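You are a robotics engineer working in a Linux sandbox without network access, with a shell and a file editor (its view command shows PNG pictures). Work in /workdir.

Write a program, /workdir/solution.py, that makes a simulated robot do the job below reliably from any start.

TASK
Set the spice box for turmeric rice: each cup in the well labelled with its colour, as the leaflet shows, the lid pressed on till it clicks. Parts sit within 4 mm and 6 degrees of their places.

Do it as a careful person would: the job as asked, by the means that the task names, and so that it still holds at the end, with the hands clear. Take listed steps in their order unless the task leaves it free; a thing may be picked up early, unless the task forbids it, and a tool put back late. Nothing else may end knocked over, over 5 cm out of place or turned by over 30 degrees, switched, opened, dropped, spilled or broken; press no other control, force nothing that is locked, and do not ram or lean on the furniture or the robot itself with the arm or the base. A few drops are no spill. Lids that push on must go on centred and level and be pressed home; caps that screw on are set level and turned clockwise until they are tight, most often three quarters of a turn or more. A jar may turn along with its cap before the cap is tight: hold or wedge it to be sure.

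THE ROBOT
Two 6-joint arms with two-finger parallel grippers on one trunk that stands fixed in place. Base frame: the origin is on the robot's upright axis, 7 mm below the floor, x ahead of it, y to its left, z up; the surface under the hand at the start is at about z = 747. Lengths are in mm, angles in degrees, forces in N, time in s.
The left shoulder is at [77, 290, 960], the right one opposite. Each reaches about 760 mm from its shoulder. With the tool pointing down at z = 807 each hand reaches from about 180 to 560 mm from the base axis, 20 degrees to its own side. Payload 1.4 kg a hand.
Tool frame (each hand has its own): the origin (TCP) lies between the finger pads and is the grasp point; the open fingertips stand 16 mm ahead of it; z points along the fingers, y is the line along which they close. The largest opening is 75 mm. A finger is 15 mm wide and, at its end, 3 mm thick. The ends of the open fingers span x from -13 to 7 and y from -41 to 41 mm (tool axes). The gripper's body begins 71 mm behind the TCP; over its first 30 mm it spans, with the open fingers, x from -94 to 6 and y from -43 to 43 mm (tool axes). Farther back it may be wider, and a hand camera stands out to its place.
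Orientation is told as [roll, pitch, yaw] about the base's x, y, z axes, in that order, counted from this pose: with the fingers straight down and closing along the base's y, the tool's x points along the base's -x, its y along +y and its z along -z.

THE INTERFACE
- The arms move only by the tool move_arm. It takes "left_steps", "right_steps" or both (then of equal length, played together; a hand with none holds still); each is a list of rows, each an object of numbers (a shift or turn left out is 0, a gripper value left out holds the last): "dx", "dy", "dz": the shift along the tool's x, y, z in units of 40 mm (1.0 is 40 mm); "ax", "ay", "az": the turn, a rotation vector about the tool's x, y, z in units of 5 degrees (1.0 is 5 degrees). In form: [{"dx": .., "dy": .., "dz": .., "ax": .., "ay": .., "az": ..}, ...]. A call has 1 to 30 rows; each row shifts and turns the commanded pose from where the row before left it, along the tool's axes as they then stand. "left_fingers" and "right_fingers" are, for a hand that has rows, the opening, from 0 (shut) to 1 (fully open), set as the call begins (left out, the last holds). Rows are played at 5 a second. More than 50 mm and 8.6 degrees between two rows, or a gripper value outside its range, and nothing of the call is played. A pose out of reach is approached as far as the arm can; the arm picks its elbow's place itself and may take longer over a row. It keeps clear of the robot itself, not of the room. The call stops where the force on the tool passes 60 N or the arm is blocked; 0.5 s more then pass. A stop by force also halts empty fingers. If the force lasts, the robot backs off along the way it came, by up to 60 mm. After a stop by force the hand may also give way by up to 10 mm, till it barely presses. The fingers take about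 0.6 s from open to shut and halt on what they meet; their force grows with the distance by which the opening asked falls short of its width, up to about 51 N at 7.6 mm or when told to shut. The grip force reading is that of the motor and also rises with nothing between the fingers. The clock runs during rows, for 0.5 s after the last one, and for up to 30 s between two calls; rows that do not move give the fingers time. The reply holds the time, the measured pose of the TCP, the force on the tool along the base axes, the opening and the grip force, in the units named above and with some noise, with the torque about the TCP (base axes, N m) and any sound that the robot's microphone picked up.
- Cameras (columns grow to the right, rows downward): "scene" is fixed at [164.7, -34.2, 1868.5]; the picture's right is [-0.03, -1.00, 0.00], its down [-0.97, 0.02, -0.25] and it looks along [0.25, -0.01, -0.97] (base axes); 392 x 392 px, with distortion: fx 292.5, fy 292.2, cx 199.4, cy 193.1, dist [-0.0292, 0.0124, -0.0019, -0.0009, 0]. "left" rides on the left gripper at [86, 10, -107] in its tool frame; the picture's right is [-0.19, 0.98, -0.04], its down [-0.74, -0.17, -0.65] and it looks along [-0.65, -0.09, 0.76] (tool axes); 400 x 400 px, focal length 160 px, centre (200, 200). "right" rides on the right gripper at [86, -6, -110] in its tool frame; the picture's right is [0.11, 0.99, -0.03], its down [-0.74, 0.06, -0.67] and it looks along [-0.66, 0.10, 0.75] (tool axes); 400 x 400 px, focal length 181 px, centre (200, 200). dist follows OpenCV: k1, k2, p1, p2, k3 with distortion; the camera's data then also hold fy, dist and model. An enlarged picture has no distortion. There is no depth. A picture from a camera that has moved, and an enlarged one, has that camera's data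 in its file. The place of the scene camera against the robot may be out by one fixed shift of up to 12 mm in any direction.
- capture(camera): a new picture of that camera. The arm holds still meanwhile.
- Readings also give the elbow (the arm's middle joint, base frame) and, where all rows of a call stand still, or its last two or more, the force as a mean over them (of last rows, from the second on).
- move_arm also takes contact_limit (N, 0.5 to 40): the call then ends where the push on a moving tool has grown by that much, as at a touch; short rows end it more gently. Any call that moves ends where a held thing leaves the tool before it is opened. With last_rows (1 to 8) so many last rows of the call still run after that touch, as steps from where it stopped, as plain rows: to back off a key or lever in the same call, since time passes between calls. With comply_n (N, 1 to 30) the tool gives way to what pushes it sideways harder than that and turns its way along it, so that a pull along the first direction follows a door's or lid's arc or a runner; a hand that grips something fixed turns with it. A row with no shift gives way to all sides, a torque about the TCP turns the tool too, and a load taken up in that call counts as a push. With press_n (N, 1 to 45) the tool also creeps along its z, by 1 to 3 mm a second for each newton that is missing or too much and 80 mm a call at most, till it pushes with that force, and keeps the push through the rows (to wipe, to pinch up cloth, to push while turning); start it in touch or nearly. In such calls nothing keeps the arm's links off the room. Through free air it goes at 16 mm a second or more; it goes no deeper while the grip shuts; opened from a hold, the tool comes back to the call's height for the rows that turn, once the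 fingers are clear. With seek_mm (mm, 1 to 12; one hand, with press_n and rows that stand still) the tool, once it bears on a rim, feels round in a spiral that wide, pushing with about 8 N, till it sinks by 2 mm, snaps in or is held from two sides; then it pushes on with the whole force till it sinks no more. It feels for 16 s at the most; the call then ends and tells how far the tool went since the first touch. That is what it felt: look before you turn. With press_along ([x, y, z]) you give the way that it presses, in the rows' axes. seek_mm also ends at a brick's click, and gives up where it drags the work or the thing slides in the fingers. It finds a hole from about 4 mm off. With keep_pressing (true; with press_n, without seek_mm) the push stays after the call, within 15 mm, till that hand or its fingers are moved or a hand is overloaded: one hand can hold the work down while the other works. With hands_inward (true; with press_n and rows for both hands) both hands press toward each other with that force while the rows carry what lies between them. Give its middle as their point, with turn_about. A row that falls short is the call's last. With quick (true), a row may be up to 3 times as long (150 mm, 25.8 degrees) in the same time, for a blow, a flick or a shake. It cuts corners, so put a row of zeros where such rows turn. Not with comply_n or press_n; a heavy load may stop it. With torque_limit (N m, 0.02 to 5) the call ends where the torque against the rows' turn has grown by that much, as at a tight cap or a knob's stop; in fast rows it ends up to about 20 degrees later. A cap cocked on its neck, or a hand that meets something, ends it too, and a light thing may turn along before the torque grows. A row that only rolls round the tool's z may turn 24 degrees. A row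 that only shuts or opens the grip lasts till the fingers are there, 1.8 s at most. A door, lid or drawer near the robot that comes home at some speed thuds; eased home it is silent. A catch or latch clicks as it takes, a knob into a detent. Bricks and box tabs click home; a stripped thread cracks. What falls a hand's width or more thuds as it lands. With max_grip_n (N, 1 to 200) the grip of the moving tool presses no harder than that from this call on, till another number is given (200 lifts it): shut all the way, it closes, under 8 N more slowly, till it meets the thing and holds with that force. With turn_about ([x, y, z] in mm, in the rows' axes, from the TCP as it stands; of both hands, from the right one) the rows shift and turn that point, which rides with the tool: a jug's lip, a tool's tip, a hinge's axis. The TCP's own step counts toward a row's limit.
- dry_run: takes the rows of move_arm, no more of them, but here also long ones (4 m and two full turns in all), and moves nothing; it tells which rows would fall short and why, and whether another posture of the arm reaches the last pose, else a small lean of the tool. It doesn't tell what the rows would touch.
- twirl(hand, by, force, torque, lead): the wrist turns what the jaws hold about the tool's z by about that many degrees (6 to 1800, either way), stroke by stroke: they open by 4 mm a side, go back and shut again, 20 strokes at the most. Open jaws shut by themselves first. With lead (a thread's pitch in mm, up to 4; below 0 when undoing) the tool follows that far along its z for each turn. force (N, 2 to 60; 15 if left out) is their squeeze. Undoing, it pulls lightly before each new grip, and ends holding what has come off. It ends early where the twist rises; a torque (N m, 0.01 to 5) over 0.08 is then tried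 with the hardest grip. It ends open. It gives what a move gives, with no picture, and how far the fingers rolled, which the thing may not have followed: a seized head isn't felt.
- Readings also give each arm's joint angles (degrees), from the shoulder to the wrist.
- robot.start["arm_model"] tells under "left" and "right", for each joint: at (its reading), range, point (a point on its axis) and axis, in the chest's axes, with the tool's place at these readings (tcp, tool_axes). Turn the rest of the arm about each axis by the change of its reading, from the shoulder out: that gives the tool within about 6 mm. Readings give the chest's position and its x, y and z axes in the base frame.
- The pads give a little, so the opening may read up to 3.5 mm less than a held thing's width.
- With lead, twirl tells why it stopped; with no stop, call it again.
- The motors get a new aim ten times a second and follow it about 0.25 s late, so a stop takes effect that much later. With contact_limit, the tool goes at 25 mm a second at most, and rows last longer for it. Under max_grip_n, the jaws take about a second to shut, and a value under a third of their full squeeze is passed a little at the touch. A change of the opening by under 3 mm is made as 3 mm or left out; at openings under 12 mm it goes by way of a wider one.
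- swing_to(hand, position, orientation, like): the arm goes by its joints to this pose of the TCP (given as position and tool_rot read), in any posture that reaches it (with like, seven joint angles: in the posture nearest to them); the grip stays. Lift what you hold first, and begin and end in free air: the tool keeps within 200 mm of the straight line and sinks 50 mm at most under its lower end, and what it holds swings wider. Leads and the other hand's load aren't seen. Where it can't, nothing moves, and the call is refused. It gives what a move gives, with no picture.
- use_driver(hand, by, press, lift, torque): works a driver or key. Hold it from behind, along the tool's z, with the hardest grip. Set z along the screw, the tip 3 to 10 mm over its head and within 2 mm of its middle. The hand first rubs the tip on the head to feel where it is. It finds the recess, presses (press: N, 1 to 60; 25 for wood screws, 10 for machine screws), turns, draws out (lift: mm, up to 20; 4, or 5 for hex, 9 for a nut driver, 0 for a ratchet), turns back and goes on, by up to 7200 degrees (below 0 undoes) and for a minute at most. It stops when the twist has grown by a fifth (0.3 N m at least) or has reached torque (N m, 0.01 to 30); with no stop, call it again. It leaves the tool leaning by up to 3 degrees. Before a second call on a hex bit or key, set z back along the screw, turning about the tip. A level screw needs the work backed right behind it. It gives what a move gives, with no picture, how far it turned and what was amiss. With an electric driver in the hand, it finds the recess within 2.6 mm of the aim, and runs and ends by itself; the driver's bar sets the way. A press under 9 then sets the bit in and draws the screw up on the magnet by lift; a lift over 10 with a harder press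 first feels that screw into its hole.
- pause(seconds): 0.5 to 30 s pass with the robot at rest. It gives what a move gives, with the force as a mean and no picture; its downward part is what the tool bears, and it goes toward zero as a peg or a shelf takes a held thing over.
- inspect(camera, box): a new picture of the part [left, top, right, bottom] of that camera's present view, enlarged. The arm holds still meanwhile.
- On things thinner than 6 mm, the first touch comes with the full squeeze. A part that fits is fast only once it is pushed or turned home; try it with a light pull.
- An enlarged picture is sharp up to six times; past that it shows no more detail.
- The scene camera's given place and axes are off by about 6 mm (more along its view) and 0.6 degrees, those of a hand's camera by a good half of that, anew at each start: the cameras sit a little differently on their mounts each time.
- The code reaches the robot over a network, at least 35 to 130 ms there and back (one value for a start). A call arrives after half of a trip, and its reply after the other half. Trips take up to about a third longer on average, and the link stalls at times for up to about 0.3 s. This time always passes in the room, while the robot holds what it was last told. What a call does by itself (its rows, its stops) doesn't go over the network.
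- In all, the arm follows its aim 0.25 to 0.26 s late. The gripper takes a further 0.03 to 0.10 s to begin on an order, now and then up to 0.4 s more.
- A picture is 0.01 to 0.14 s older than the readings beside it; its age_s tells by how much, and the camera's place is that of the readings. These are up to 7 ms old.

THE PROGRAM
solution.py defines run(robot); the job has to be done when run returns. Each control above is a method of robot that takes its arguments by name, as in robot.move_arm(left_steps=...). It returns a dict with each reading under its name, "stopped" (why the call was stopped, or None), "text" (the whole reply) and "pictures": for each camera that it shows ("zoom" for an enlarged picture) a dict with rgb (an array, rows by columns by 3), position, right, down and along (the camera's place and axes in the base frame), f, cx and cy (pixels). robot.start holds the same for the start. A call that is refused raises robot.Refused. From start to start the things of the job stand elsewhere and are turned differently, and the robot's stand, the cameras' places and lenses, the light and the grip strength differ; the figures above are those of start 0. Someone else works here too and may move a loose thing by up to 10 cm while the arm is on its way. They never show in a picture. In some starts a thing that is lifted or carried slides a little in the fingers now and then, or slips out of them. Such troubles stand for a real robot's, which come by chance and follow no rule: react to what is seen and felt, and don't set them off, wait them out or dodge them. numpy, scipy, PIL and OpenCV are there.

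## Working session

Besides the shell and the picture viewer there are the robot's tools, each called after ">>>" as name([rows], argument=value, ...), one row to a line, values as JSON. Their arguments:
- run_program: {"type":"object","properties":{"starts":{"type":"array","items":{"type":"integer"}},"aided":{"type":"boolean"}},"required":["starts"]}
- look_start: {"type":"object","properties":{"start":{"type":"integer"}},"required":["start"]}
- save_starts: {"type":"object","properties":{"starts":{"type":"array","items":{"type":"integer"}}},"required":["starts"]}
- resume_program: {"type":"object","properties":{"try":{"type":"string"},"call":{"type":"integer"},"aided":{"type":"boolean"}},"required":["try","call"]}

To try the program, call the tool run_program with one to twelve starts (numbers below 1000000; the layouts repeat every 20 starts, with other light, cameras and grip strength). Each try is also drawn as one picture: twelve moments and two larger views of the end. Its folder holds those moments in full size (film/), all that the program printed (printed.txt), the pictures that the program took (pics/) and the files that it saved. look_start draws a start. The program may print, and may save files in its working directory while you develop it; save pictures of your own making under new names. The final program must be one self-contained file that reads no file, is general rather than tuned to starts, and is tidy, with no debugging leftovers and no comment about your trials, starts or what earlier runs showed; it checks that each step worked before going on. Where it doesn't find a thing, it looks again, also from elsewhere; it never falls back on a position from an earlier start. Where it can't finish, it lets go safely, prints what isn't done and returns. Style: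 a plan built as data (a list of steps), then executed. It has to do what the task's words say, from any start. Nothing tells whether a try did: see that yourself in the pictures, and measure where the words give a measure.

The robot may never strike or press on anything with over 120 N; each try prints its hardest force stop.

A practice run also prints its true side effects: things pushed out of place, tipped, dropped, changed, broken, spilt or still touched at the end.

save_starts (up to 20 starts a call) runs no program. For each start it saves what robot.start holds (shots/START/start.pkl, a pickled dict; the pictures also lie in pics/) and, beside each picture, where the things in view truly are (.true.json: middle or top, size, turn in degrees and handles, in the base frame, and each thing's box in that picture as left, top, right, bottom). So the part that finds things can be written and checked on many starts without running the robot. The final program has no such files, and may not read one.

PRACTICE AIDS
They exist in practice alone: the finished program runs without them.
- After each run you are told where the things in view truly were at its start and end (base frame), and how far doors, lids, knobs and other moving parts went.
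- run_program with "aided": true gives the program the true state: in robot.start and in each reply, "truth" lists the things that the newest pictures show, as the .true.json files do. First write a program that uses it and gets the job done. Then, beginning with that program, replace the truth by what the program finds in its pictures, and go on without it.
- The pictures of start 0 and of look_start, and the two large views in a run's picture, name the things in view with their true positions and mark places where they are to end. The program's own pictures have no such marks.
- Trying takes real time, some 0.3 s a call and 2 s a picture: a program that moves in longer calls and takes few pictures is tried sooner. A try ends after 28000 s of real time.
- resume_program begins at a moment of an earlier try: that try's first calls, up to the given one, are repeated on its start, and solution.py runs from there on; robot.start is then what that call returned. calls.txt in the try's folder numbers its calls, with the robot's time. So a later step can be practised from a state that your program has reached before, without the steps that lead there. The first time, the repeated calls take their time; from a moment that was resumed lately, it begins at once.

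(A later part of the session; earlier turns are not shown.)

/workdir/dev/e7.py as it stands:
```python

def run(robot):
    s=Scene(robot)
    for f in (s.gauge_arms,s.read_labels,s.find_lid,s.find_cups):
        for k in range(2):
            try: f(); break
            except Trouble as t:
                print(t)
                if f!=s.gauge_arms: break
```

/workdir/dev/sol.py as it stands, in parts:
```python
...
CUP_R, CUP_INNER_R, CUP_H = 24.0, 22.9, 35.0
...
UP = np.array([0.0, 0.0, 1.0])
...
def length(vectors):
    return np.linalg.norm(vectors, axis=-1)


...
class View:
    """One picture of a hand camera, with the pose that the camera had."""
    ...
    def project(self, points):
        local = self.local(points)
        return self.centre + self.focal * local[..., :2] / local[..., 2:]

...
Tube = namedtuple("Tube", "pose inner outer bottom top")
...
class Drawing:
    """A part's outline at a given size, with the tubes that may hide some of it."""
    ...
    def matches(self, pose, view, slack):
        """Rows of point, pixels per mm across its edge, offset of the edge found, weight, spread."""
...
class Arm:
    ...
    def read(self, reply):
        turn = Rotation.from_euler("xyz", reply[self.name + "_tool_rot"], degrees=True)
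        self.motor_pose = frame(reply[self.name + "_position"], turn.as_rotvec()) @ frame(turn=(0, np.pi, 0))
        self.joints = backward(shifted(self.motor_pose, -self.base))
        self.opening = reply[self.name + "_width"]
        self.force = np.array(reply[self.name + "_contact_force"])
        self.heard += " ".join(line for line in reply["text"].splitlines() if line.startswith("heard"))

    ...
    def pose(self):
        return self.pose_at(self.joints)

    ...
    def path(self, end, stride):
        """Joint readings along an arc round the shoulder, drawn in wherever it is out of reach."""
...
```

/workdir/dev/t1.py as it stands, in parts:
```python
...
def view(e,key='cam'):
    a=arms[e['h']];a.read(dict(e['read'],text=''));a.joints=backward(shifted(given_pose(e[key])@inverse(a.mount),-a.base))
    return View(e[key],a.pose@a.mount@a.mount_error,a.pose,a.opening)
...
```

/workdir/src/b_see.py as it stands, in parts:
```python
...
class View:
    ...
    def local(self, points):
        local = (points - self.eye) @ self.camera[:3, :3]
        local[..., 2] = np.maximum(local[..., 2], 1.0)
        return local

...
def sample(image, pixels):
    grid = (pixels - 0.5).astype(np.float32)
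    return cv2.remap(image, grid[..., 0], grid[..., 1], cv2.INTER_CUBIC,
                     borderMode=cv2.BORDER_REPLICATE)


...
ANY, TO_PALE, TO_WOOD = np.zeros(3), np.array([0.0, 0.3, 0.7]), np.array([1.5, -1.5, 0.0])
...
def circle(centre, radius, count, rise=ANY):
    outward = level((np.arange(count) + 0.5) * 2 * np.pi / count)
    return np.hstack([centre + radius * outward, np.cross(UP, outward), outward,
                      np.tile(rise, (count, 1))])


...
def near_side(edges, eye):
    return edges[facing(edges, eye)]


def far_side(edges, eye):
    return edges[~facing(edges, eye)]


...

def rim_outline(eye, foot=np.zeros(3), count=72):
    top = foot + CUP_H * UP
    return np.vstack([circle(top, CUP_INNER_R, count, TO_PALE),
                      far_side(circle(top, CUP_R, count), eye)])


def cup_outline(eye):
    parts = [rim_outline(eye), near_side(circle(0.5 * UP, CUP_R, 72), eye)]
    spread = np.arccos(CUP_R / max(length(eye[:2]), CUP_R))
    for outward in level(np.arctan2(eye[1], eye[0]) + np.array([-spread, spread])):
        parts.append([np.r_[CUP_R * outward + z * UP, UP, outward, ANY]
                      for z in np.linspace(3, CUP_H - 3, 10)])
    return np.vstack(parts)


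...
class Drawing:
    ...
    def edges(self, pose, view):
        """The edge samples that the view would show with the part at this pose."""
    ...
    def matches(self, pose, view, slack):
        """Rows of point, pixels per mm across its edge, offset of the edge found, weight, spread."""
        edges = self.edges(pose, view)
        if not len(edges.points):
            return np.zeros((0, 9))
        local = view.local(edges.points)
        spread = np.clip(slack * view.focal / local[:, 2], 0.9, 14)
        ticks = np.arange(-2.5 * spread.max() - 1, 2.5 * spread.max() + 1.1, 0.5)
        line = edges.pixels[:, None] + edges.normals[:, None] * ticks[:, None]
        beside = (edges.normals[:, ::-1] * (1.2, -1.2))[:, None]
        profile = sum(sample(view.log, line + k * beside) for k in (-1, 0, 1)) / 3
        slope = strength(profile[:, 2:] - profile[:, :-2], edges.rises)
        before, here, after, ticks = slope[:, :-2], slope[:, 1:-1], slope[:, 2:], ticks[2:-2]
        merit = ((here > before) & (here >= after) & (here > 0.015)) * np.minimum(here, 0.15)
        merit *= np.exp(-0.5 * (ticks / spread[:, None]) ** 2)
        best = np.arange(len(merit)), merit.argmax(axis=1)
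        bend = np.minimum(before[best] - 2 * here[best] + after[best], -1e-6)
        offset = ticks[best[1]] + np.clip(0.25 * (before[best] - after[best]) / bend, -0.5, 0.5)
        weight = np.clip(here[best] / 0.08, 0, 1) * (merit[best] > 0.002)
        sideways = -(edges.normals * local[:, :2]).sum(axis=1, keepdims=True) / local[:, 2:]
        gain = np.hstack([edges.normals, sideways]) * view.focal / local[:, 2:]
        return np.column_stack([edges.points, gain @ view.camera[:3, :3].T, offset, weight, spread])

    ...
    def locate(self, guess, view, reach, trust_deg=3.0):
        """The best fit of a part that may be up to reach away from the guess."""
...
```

```bash
cd /workdir; cat runs/011_start2/log.txt runs/011_start3/log.txt | cut -c1-260
```

```text
[0] >> find_box .
[1]    wooden_rounds [array([420.,  64., 795.])]
[4]    wooden_rounds [array([432.,  68., 795.])]
[5]    fit_box_near box sup 0.87/884 at [423.1  73.  767.8] lean 4.5
[5]    find_box (array([423.08,  72.98, 767.78]), array([435.,  93., 734.]))
[7]    fit_box_near box sup 0.89/897 at [424.4  74.7 765.3] lean 4.5
[9]    fit_box_near box sup 0.91/818 at [419.7  61.6 756. ] lean 5.0
[11]    fit_box_near box sup 0.91/768 at [420.6  82.2 758.4] lean 4.3
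[13]    fit_box_near box sup 0.89/764 at [436.8  90.  760.7] lean 4.0
[16]    fit_box_near box sup 0.91/874 at [425.1  79.7 761. ] lean 0.4
[18]    fit_box_near box sup 0.87/858 at [438.7  76.3 755.6] lean 0.9
[20]    fit_box_near box sup 0.90/811 at [424.8  80.5 749.9] lean 0.4
[22]    fit_box_near box sup 0.91/869 at [420.7  91.4 756.7] lean 0.4
[22]    calibrate box [427.71 103.8  732.87] dia 226.8 (true [226.0, 226.0, 55.0]) misfit 1.07 [0.64 0.17 0.4  2.91 2.82 0.18][0.06 0.06 1.84] [ 1.47 -0.18  0.7  -1.13 -0.01 -0.43][0.95 1.8  1.09]
[22] >> read_labels .
[26]    best_assignment (array([2, 1, 4, 3, 6, 5, 0]), 'lead 0.29', array([0.11, 0.17, 0.25, 0.34, 0.08, 0.22, 0.4 ]))
[26]    read_labels RING_OK
[26] >> find_lid .
[28]    wooden_rounds [array([476.  , 404.  , 747.74]), array([532.  , 240.  , 747.74])]
[29]    find_lid ('lid sup 0.89/236 at [472.4 404.1 732.2] lean 1.1', array([-15.63,  17.08,  -1.8 ]))
[29] >> find_cups .
[32]    small_rounds 16
[33]    spice_tint (array([ 1.25,  0.77, -0.7 ], dtype=float32), 'cup sup 0.92/164 at [ 455.  -199.8  733. ] lean 0.3')
[34]    spice_tint (array([ 0.44,  0.26, -0.21], dtype=float32), 'cup sup 0.96/164 at [ 420.4 -121.1  733. ] lean 0.2')
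[35]    spice_tint (array([ 0.13,  0.06, -1.62], dtype=float32), 'cup sup 0.90/164 at [ 477.5 -261.5  732.9] lean 0.7')
[36]    spice_tint (array([0.01, 0.06, 0.19], dtype=float32), 'cup sup 0.84/164 at [ 537.7 -180.7  731.1] lean 1.3')
[37]    spice_tint (array([-0.69,  0.78, -1.03], dtype=float32), 'cup sup 0.84/164 at [ 577.8 -240.6  729.5] lean 1.5')
[38]    spice_tint (array([0.02, 0.02, 0.32], dtype=float32), 'cup sup 0.27/164 at [ 512.7 -378.2  741.1] lean 0.4')
[39]    spice_tint (array([ 0.24,  0.55, -0.72], dtype=float32), 'cup sup 0.64/136 at [572.6 -45.5 729.5] lean 1.1')
[40]    spice_tint (array([0.02, 0.03, 0.  ], dtype=float32), 'cup sup 0.29/164 at [ 589.1 -356.6  729.9] lean 1.7')
[41]    spice_tint (array([ 0.28,  3.05, -0.35], dtype=float32), 'cup sup 0.54/164 at [ 650.5 -178.6  728.5] lean 0.8')
[42]    spice_tint (array([ 0.18, -0.06,  1.06], dtype=float32), 'cup sup 0.29/164 at [ 689.5 -117.3  728.3] lean 0.6')
[43]    spice_tint (array([ 0.09,  0.32, -1.17], dtype=float32), 'cup sup 0.37/164 at [707.5 -79.6 737.1] lean 1.3')
[44]    spice_tint (array([-0.01, -0.11,  0.34], dtype=float32), 'cup sup 0.46/164 at [808.2 -35.9 741.3] lean 2.2')
[46]    small_rounds 16
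[47]    spice_tint (array([0.01, 0.02, 0.36], dtype=float32), 'cup sup 0.30/164 at [ 510.4 -375.4  748.5] lean 1.7')
[48]    spice_tint (array([0.01, 0.05, 0.02], dtype=float32), 'cup sup 0.26/164 at [ 584.  -355.6  734.1] lean 1.9')
[49]    spice_tint (array([ 0.26,  3.12, -0.33], dtype=float32), 'cup sup 0.55/164 at [ 652.9 -178.7  727. ] lean 1.4')
[50]    spice_tint (array([ 0.18, -0.06,  1.06], dtype=float32), 'cup sup 0.28/164 at [ 685.6 -118.3  732.8] lean 1.3')
[51]    spice_tint (array([ 0.14,  0.29, -1.12], dtype=float32), 'cup sup 0.40/164 at [728.2 -83.4 726.9] lean 5.2')
[52]    spice_tint (array([ 0.02, -0.07,  0.23], dtype=float32), 'cup sup 0.45/164 at [810.7 -33.2 740.4] lean 1.5')
[54]    small_rounds 14
[55]    spice_tint (array([ 0.27,  3.06, -0.34], dtype=float32), 'cup sup 0.64/164 at [ 648.2 -179.4  730.5] lean 0.4')
[56]    spice_tint (array([ 0.19,  0.22, -1.1 ], dtype=float32), 'cup sup 0.39/164 at [704.6  10.  745.3] lean 6.1')
[57]    spice_tint (array([ 0.1 ,  0.14, -0.54], dtype=float32), 'cup sup 0.28/164 at [688.9 107.9 730.2] lean 2.5')
[58]    spice_tint (array([ 0.08,  0.13, -0.36], dtype=float32), 'cup sup 0.34/164 at [671.5 195.4 745.1] lean 2.5')
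[59]    spice_tint (array([0.02, 0.05, 0.01], dtype=float32), 'cup sup 0.47/164 at [806.8 122.4 733.4] lean 0.8')
[60]    spice_tint (array([-0.05, -0.05, -0.04], dtype=float32), 'cup sup 0.48/164 at [751.7 190.1 727.4] lean 1.5')
[60]    best_assignment (array([6, 3, 2, 4, 0, 5, 1]), 'lead 0.50', array([0.83, 0.09, 0.05, 0.15, 0.54, 0.14, 0.25]))
[60]    find_cups turm [-1. 13. -1.] urad [-2. 11. -1.] must [ 1. 10. -1.] curr [ 1. 12. -1.] chil [-1.  9. -1.] cumi [-6. 11. -1.] pean [-3.  8. -1.]
[60] END real 72 s
[0] >> find_box .
[1]    wooden_rounds [array([500.,  60., 795.])]
[4]    wooden_rounds [array([484.,  52., 795.])]
[5]    fit_box_near box sup 0.86/894 at [478.7  57.4 755.5] lean 3.5
[5]    find_box (array([478.7 ,  57.39, 755.48]), array([470.,  71., 736.]))
[7]    fit_box_near box sup 0.86/907 at [476.2  54.  753. ] lean 3.7
[9]    fit_box_near box sup 0.87/867 at [473.4  49.  750.3] lean 4.0
[11]    fit_box_near box sup 0.87/836 at [472.5  58.6 754.7] lean 3.9
[13]    fit_box_near box sup 0.89/867 at [479.3  63.3 750.4] lean 3.7
[16]    fit_box_near box sup 0.88/851 at [464.6  71.1 752.2] lean 0.7
[18]    fit_box_near box sup 0.86/822 at [468.1  64.5 748.4] lean 1.1
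[20]    fit_box_near box sup 0.85/786 at [464.6  73.1 748.2] lean 1.1
[22]    fit_box_near box sup 0.88/772 at [467.1  76.6 750.5] lean 1.0
[22]    calibrate box [462.76  80.07 738.77] dia 214.0 (true [216.0, 216.0, 52.0]) misfit 1.37 [1.48 0.03 0.51 3.26 0.2  0.12][ 0.65  0.64 -0.33] [ 1.12 -0.17  0.69 -0.48  0.14 -2.23][-1.42 -0.42 -0.09]
[22] >> read_labels .
[26]    best_assignment (array([2, 1, 4, 3, 6, 5, 0]), 'lead 0.20', array([0.17, 0.21, 0.1 , 0.24, 0.23, 0.26, 0.26]))
[26]    read_labels RING_OK
[26] >> find_lid .
[28]    wooden_rounds [array([552. , 400. , 752.8]), array([636. ,  68. , 752.8])]
[29]    find_lid ('lid sup 0.75/320 at [552.8 398.6 738.1] lean 1.2', array([-16.21,  18.6 ,   2.09]))
[29] >> find_cups .
[32]    small_rounds 16
[33]    spice_tint (array([0.04, 0.06, 0.17], dtype=float32), 'cup sup 0.97/164 at [ 438.4 -219.   740.8] lean 0.4')
[34]    spice_tint (array([ 1.42, -0.1 , -0.66], dtype=float32), 'cup sup 0.50/108 at [ 443.5 -300.1  738.1] lean 1.9')
[35]    spice_tint (array([-0.63,  0.87, -0.76], dtype=float32), 'cup sup 0.90/164 at [ 465.5 -138.   738.2] lean 0.6')
[36]    spice_tint (array([ 0.15,  0.  , -1.51], dtype=float32), 'cup sup 0.90/164 at [ 504.5 -211.2  738. ] lean 0.6')
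[37]    spice_tint (array([ 0.3 ,  0.41, -0.99], dtype=float32), 'cup sup 0.57/164 at [ 511.7 -287.1  732.9] lean 1.4')
[38]    spice_tint (array([ 0.46,  0.08, -0.23], dtype=float32), 'cup sup 0.70/164 at [ 598.9 -163.   735.7] lean 0.8')
[39]    spice_tint (array([ 0.34,  1.75, -0.03], dtype=float32), 'cup sup 0.73/164 at [ 583.2 -319.8  738.9] lean 0.3')
[40]    spice_tint (array([ 0.23,  0.14, -1.09], dtype=float32), 'cup sup 0.31/164 at [729.8 -21.9 740.5] lean 4.1')
[41]    spice_tint (array([-0.07, -0.03,  0.19], dtype=float32), 'cup sup 0.38/164 at [793.9 -88.3 764.5] lean 2.5')
[43]    small_rounds 16
[44]    spice_tint (array([ 1.44, -0.09, -0.83], dtype=float32), 'cup sup 0.90/155 at [ 442.2 -302.1  740. ] lean 0.6')
[45]    spice_tint (array([ 0.3 ,  0.43, -1.  ], dtype=float32), 'cup sup 0.54/164 at [ 511.8 -289.   730.7] lean 1.2')
[46]    spice_tint (array([ 0.18,  0.23, -1.09], dtype=float32), 'cup sup 0.27/164 at [ 716.5 -132.5  753.2] lean 7.9')
[47]    spice_tint (array([-0.15, -0.09,  0.34], dtype=float32), 'cup sup 0.38/164 at [794.  -90.8 764.9] lean 1.0')
[49]    small_rounds 13
[50]    spice_tint (array([ 0.31,  0.45, -1.06], dtype=float32), 'cup sup 0.61/164 at [ 508.1 -285.2  731.6] lean 0.8')
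[51]    spice_tint (array([ 0.2 ,  0.17, -1.06], dtype=float32), 'cup sup 0.28/164 at [724.6 -25.1 751.6] lean 8.8')
[52]    spice_tint (array([ 0.1 ,  0.12, -0.49], dtype=float32), 'cup sup 0.23/164 at [720.9  69.  739.1] lean 1.5')
[53]    spice_tint (array([-0.07,  0.  , -0.01], dtype=float32), 'cup sup 0.35/164 at [830.2  74.  741.9] lean 2.9')
[54]    spice_tint (array([0.07, 0.06, 0.03], dtype=float32), 'cup sup 0.34/164 at [802.  161.6 743.3] lean 4.0')
[54]    best_assignment (array([4, 0, 2, 1, 5, 6, 3]), 'lead 0.57', array([0.11, 0.09, 0.06, 0.18, 0.21, 0.13, 0.24]))
[54]    find_cups turm [ 1. 12.  2.] urad [-1.  6.  2.] must [-2.  8.  2.] curr [-5.  6.  2.] chil [2. 4. 2.] cumi [-1.  6.  2.] pean [-4. 10.  2.]
[54] END real 64 s
```

```bash
cd /workdir && cat > dev/rec.py <<'EOF'
import sys,glob,pickle,os
sys.path.insert(0,'/workdir/dev')
from sol import *
import sol
from PIL import Image, ImageDraw
np.set_printoptions(suppress=True,precision=2,linewidth=200)
def load(run):
    d=pickle.load(open(f'/workdir/runs/{run}/views.pkl','rb'))
    for v in d['views']: v['run']=run
    return d
def mkview(v):
    f=glob.glob(f"/workdir/runs/{v['run']}/pics/{v['n']:03d}_*.png")[0]
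    return View(dict(v['pic'],rgb=np.array(Image.open(f).convert('RGB'))),v['camera'],v['tool'],v['opening'])
def drawing(f):
    o=getattr(sol,f['kind'])
    if f['feet'] is not None: o=partial(o,feet=f['feet'])
    return Drawing(o,f['size'],[Tube(*t) for t in f['cover']])
def bestfit(v): return max([f for f in v['fits'] if f['kind']==v['fits'][-1]['kind']],key=lambda f:f['support'])
def overlay(view,D=None,pose=None,text='',S=500):
    g=min(3.0,200/np.percentile(view.rgb,98))
    im=Image.fromarray(np.clip(view.rgb*g,0,255).astype(np.uint8)).resize((S,S),Image.BICUBIC);k=S/view.size;dr=ImageDraw.Draw(im)
    if D is not None:
        m=D.matches(pose,view,.35)
        for p,r in zip(view.project(m[:,:3])*k,m):
            ok=abs(r[6])<.8*r[8] and r[7]>.25
            dr.rectangle([p[0]-.6,p[1]-.6,p[0]+.6,p[1]+.6],fill=(0,255,0) if ok else (255,0,255))
    dr.text((3,3),text,fill=(255,255,0));return im
def sheet(ims,n,out='/tmp/m.png'):
    S=ims[0].size[0];W=Image.new('RGB',(S*min(n,len(ims)),S*((len(ims)+n-1)//n)))
    for i,im in enumerate(ims): W.paste(im,((i%n)*S,(i//n)*S))
    W.save(out)
if __name__=='__main__':
    ims=[];n=int(sys.argv[1]);S=int(sys.argv[2])
    for a in sys.argv[3:]:
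        if 'start' in a: V={v['n']:v for v in load(a)['views']};continue
        v=V[int(a)];view=mkview(v)
        if v['fits']:
            f=bestfit(v);ims.append(overlay(view,drawing(f),f['pose'],'%s %s %.2f'%(v['run'],a,f['support']),S))
        else: ims.append(overlay(view,text=v['run']+' '+a,S=S))
    sheet(ims,n)
EOF
cat > build.sh <<'EOF'
#!/bin/bash
# build.sh [extra files appended]
cd /workdir; cat src/[a-z]_*.py > dev/sol.py; cat dev/sol.py "$@" > solution.py; python3 -m py_compile solution.py
EOF
./build.sh dev/e7.py dev/dbg.py; python3 dev/rec.py 4 400 011_start2 32 39 41 49 011_start3 34 37 38 45
```

```text
Traceback (most recent call last):
  File "/workdir/dev/rec.py", line 36, in <module>
    v=V[int(a)];view=mkview(v)
                     ~~~~~~^^^
  File "/workdir/dev/rec.py", line 12, in mkview
    f=glob.glob(f"/workdir/runs/{v['run']}/pics/{v['n']:03d}_*.png")[0]
      ~~~~~~~~~~~~~~~~~~~~~~~~~~~~~~~~~~~~~~~~~~~~~~~~~~~~~~~~~~~~~~^^^
IndexError: list index out of range
```

View /tmp/m.png

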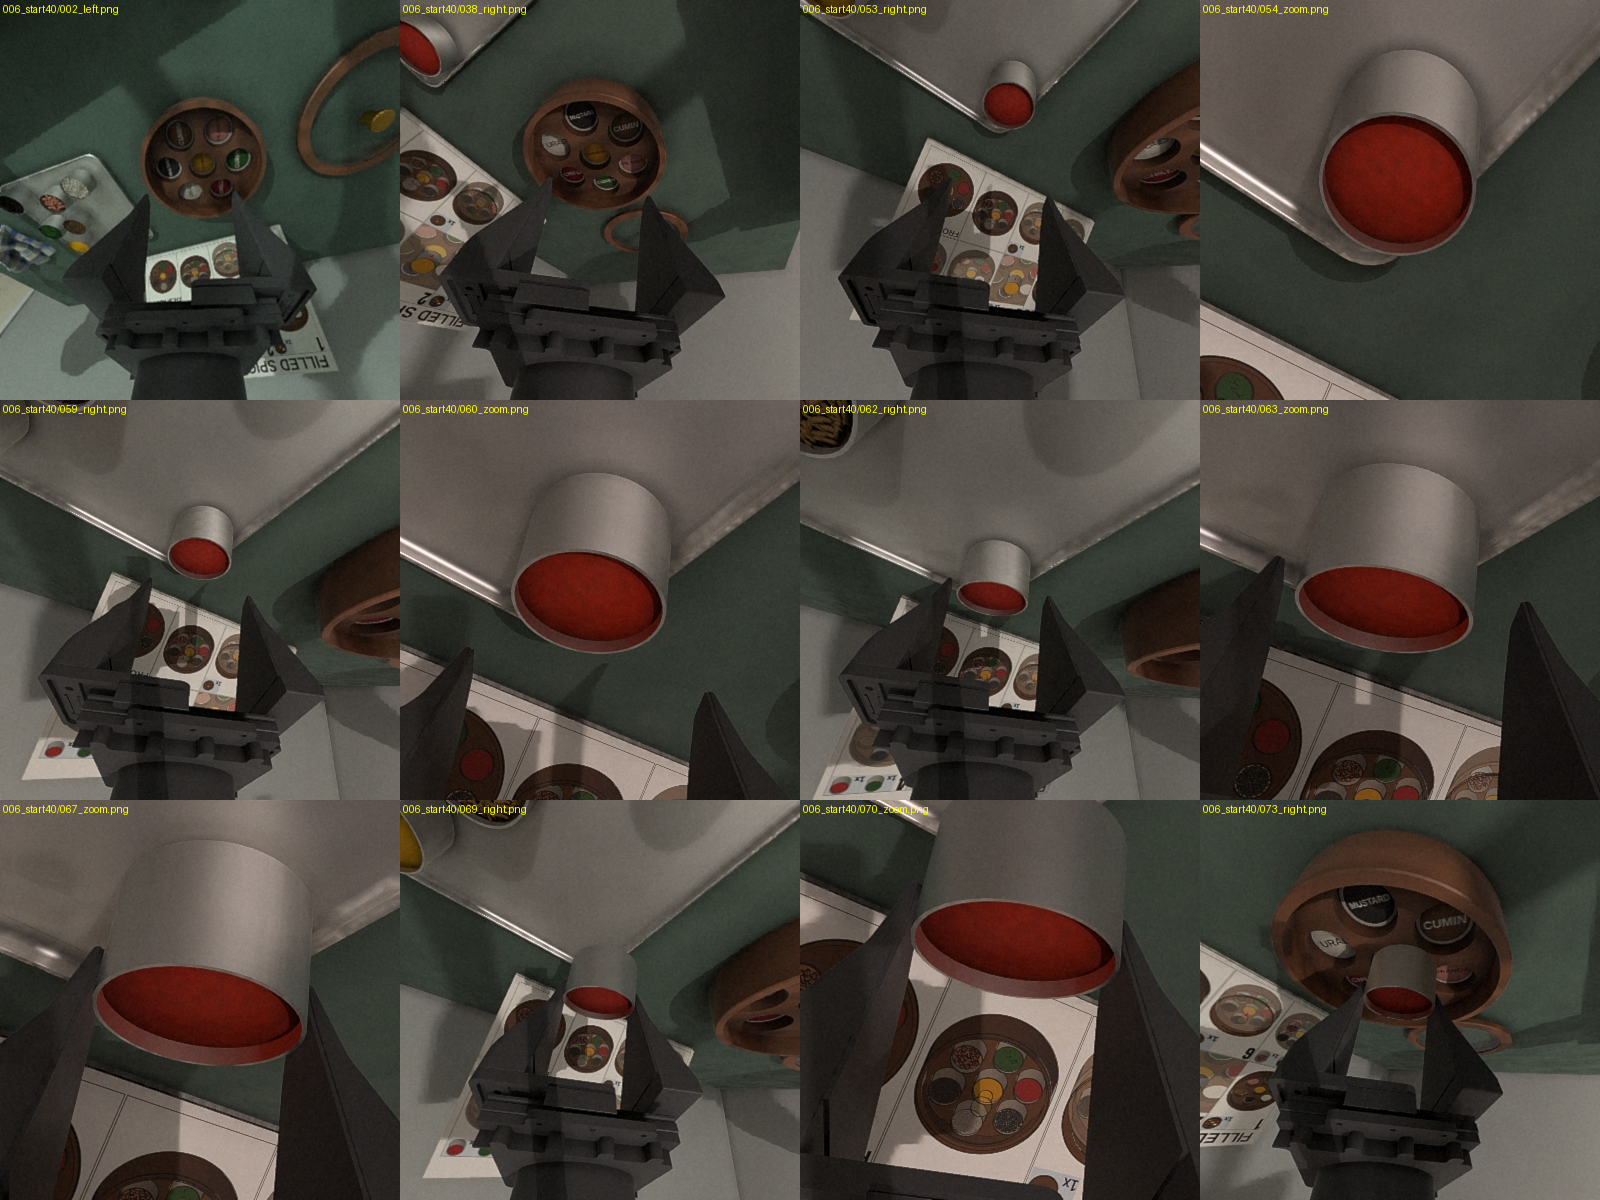

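```bash
cd /workdir; ls runs/011_start2/pics | grep png | tr '\n' ' '; head -12 runs/011_start2/calls.txt; du -sh runs/011_start2; df -h . | tail -1
```

```text
000_left.png 000_right.png 000_scene.png 001_left.png 005_left.png 006_zoom.png 008_zoom.png 011_zoom.png 013_zoom.png 016_zoom.png 020_zoom.png 023_zoom.png 025_zoom.png 028_zoom.png 032_left.png 033_zoom.png 036_left.png 037_zoom.png 041_right.png 042_zoom.png 043_zoom.png 044_zoom.png 045_zoom.png 046_zoom.png 047_zoom.png 048_zoom.png 049_zoom.png 050_zoom.png 051_zoom.png 052_zoom.png 053_zoom.png 056_right.png 057_zoom.png 058_zoom.png 059_zoom.png 060_zoom.png 061_zoom.png 062_zoom.png 065_right.png 066_zoom.png 067_zoom.png 068_zoom.png 069_zoom.png 070_zoom.png 071_zoom.png 1 0.1 s capture
2 3.2 s move_arm
3 6.5 s move_arm
4 6.6 s capture
5 6.8 s inspect
6 8.4 s move_arm
7 8.6 s inspect
8 12.8 s move_arm
9 12.9 s inspect
10 17.1 s move_arm
11 17.3 s inspect
12 21.5 s move_arm
15M	runs/011_start2
/dev/vda        252G  1.6G   80G   2% /
```

```bash
cd /workdir && python3 - <<'EOF'
p='dev/rec.py'; s=open(p).read()
s=s.replace("""    for v in d['views']: v['run']=run
""","""    fs=sorted((f for f in glob.glob(f'/workdir/runs/{run}/pics/*.png') if not os.path.basename(f).startswith('000_')),key=lambda f:int(os.path.basename(f).split('_')[0]))
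    if len(fs)!=len(d['views']): print('pictures',len(fs),'views',len(d['views']),run)
    for v,f in zip(d['views'],fs): v['run']=run; v['file']=f
""").replace("""    f=glob.glob(f"/workdir/runs/{v['run']}/pics/{v['n']:03d}_*.png")[0]""","    f=v['file']")
open(p,'w').write(s)
EOF
python3 dev/rec.py 4 400 011_start2 32 39 41 49 011_start3 34 37 38 45 && echo ok
```

```text
ok
```

View /tmp/m.png

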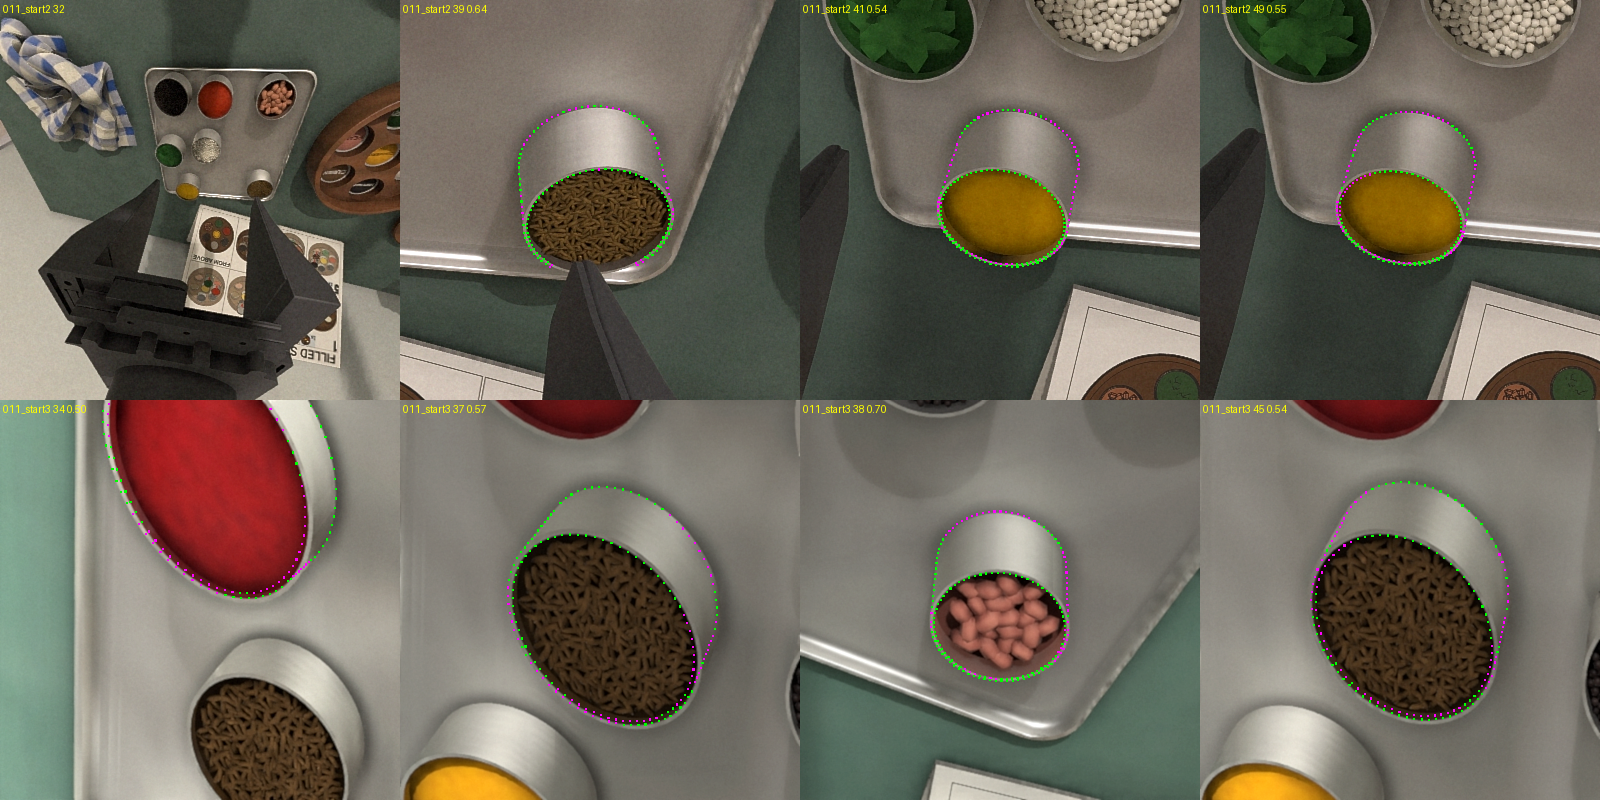

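```bash
cd /workdir && python3 - <<'EOF'
p='src/b_see.py'; s=open(p).read()
s=s.replace("far_side(circle(top, CUP_R, count), eye)","far_side(circle(top, CUP_R, count // 2, -TO_PALE), eye)")
s=s.replace("""        beside = (edges.normals[:, ::-1] * (1.2, -1.2))[:, None]
        profile = sum(sample(view.log, line + k * beside) for k in (-1, 0, 1)) / 3
""","""        apart = np.clip(0.5 * view.focal / local[:, 2:], 0.8, 2.5)
        beside = (edges.normals[:, ::-1] * (1, -1) * apart)[:, None]
        profile = np.mean([sample(view.log, line + k * beside) for k in range(-2, 3)], axis=0)
""")
s=s.replace("def rim_outline(eye, foot=np.zeros(3), count=72):","def rim_outline(eye, foot=np.zeros(3), count=96):")
s=s.replace("near_side(circle(0.5 * UP, CUP_R, 72), eye)]","near_side(circle(0.5 * UP, CUP_R, 60), eye)]").replace("np.linspace(3, CUP_H - 3, 10)","np.linspace(3, CUP_H - 3, 8)")
open(p,'w').write(s)
EOF
./build.sh; cat > dev/t3.py <<'EOF'
from rec import *
import time
for run in sys.argv[1:]:
    d=load(run);out=[]
    for v in d['views']:
        if 'find_cups' in v['who'] and v['fits']:
            view=mkview(v);f0=v['fits'][0];t=time.time()
            f=drawing(f0).locate(f0['guess'],view,12)
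            near=min(length(np.array(x['centre'][:2])-f.pose[:2,3]) for k,x in d['truth'].items() if k.endswith(' cup'))
            out.append('%d:%s%.2f>%.2f z%.0f'%(v['n'],'T' if near<25 else 'f',bestfit(v)['support'],f.support,f.pose[2,3]-v['table_z']))
    print(run,' '.join(out),time.time()-t)
EOF
python3 dev/t3.py 011_start2 011_start3
```

```text
011_start2 33:T0.92>0.89 z-0 34:T0.96>0.98 z0 35:T0.90>0.93 z-0 36:T0.84>0.83 z-2 37:T0.84>0.83 z-0 38:f0.27>0.24 z7 39:T0.64>0.84 z-3 40:f0.29>0.20 z6 41:T0.54>0.83 z-2 42:f0.29>0.23 z-4 43:f0.37>0.38 z8 44:f0.46>0.42 z8 47:f0.30>0.23 z14 48:f0.26>0.21 z4 49:T0.55>0.84 z-2 50:f0.28>0.23 z-3 51:f0.40>0.35 z5 52:f0.45>0.44 z4 55:T0.64>0.85 z-1 56:f0.39>0.38 z1 57:f0.28>0.23 z1 58:f0.34>0.31 z7 59:f0.47>0.45 z2 60:f0.48>0.44 z0 0.12621831893920898
011_start3 33:T0.97>0.98 z2 34:T0.50>0.97 z0 35:T0.90>0.91 z-1 36:T0.90>0.93 z-1 37:T0.57>0.80 z-1 38:T0.70>0.78 z-3 39:T0.73>0.87 z0 40:f0.31>0.29 z9 41:f0.38>0.30 z14 44:T0.90>0.93 z1 45:T0.54>0.84 z-1 46:f0.27>0.26 z5 47:f0.38>0.34 z-3 50:T0.61>0.88 z-0 51:f0.28>0.26 z2 52:f0.23>0.17 z1 53:f0.35>0.33 z13 54:f0.34>0.29 z9 0.12251949310302734
```

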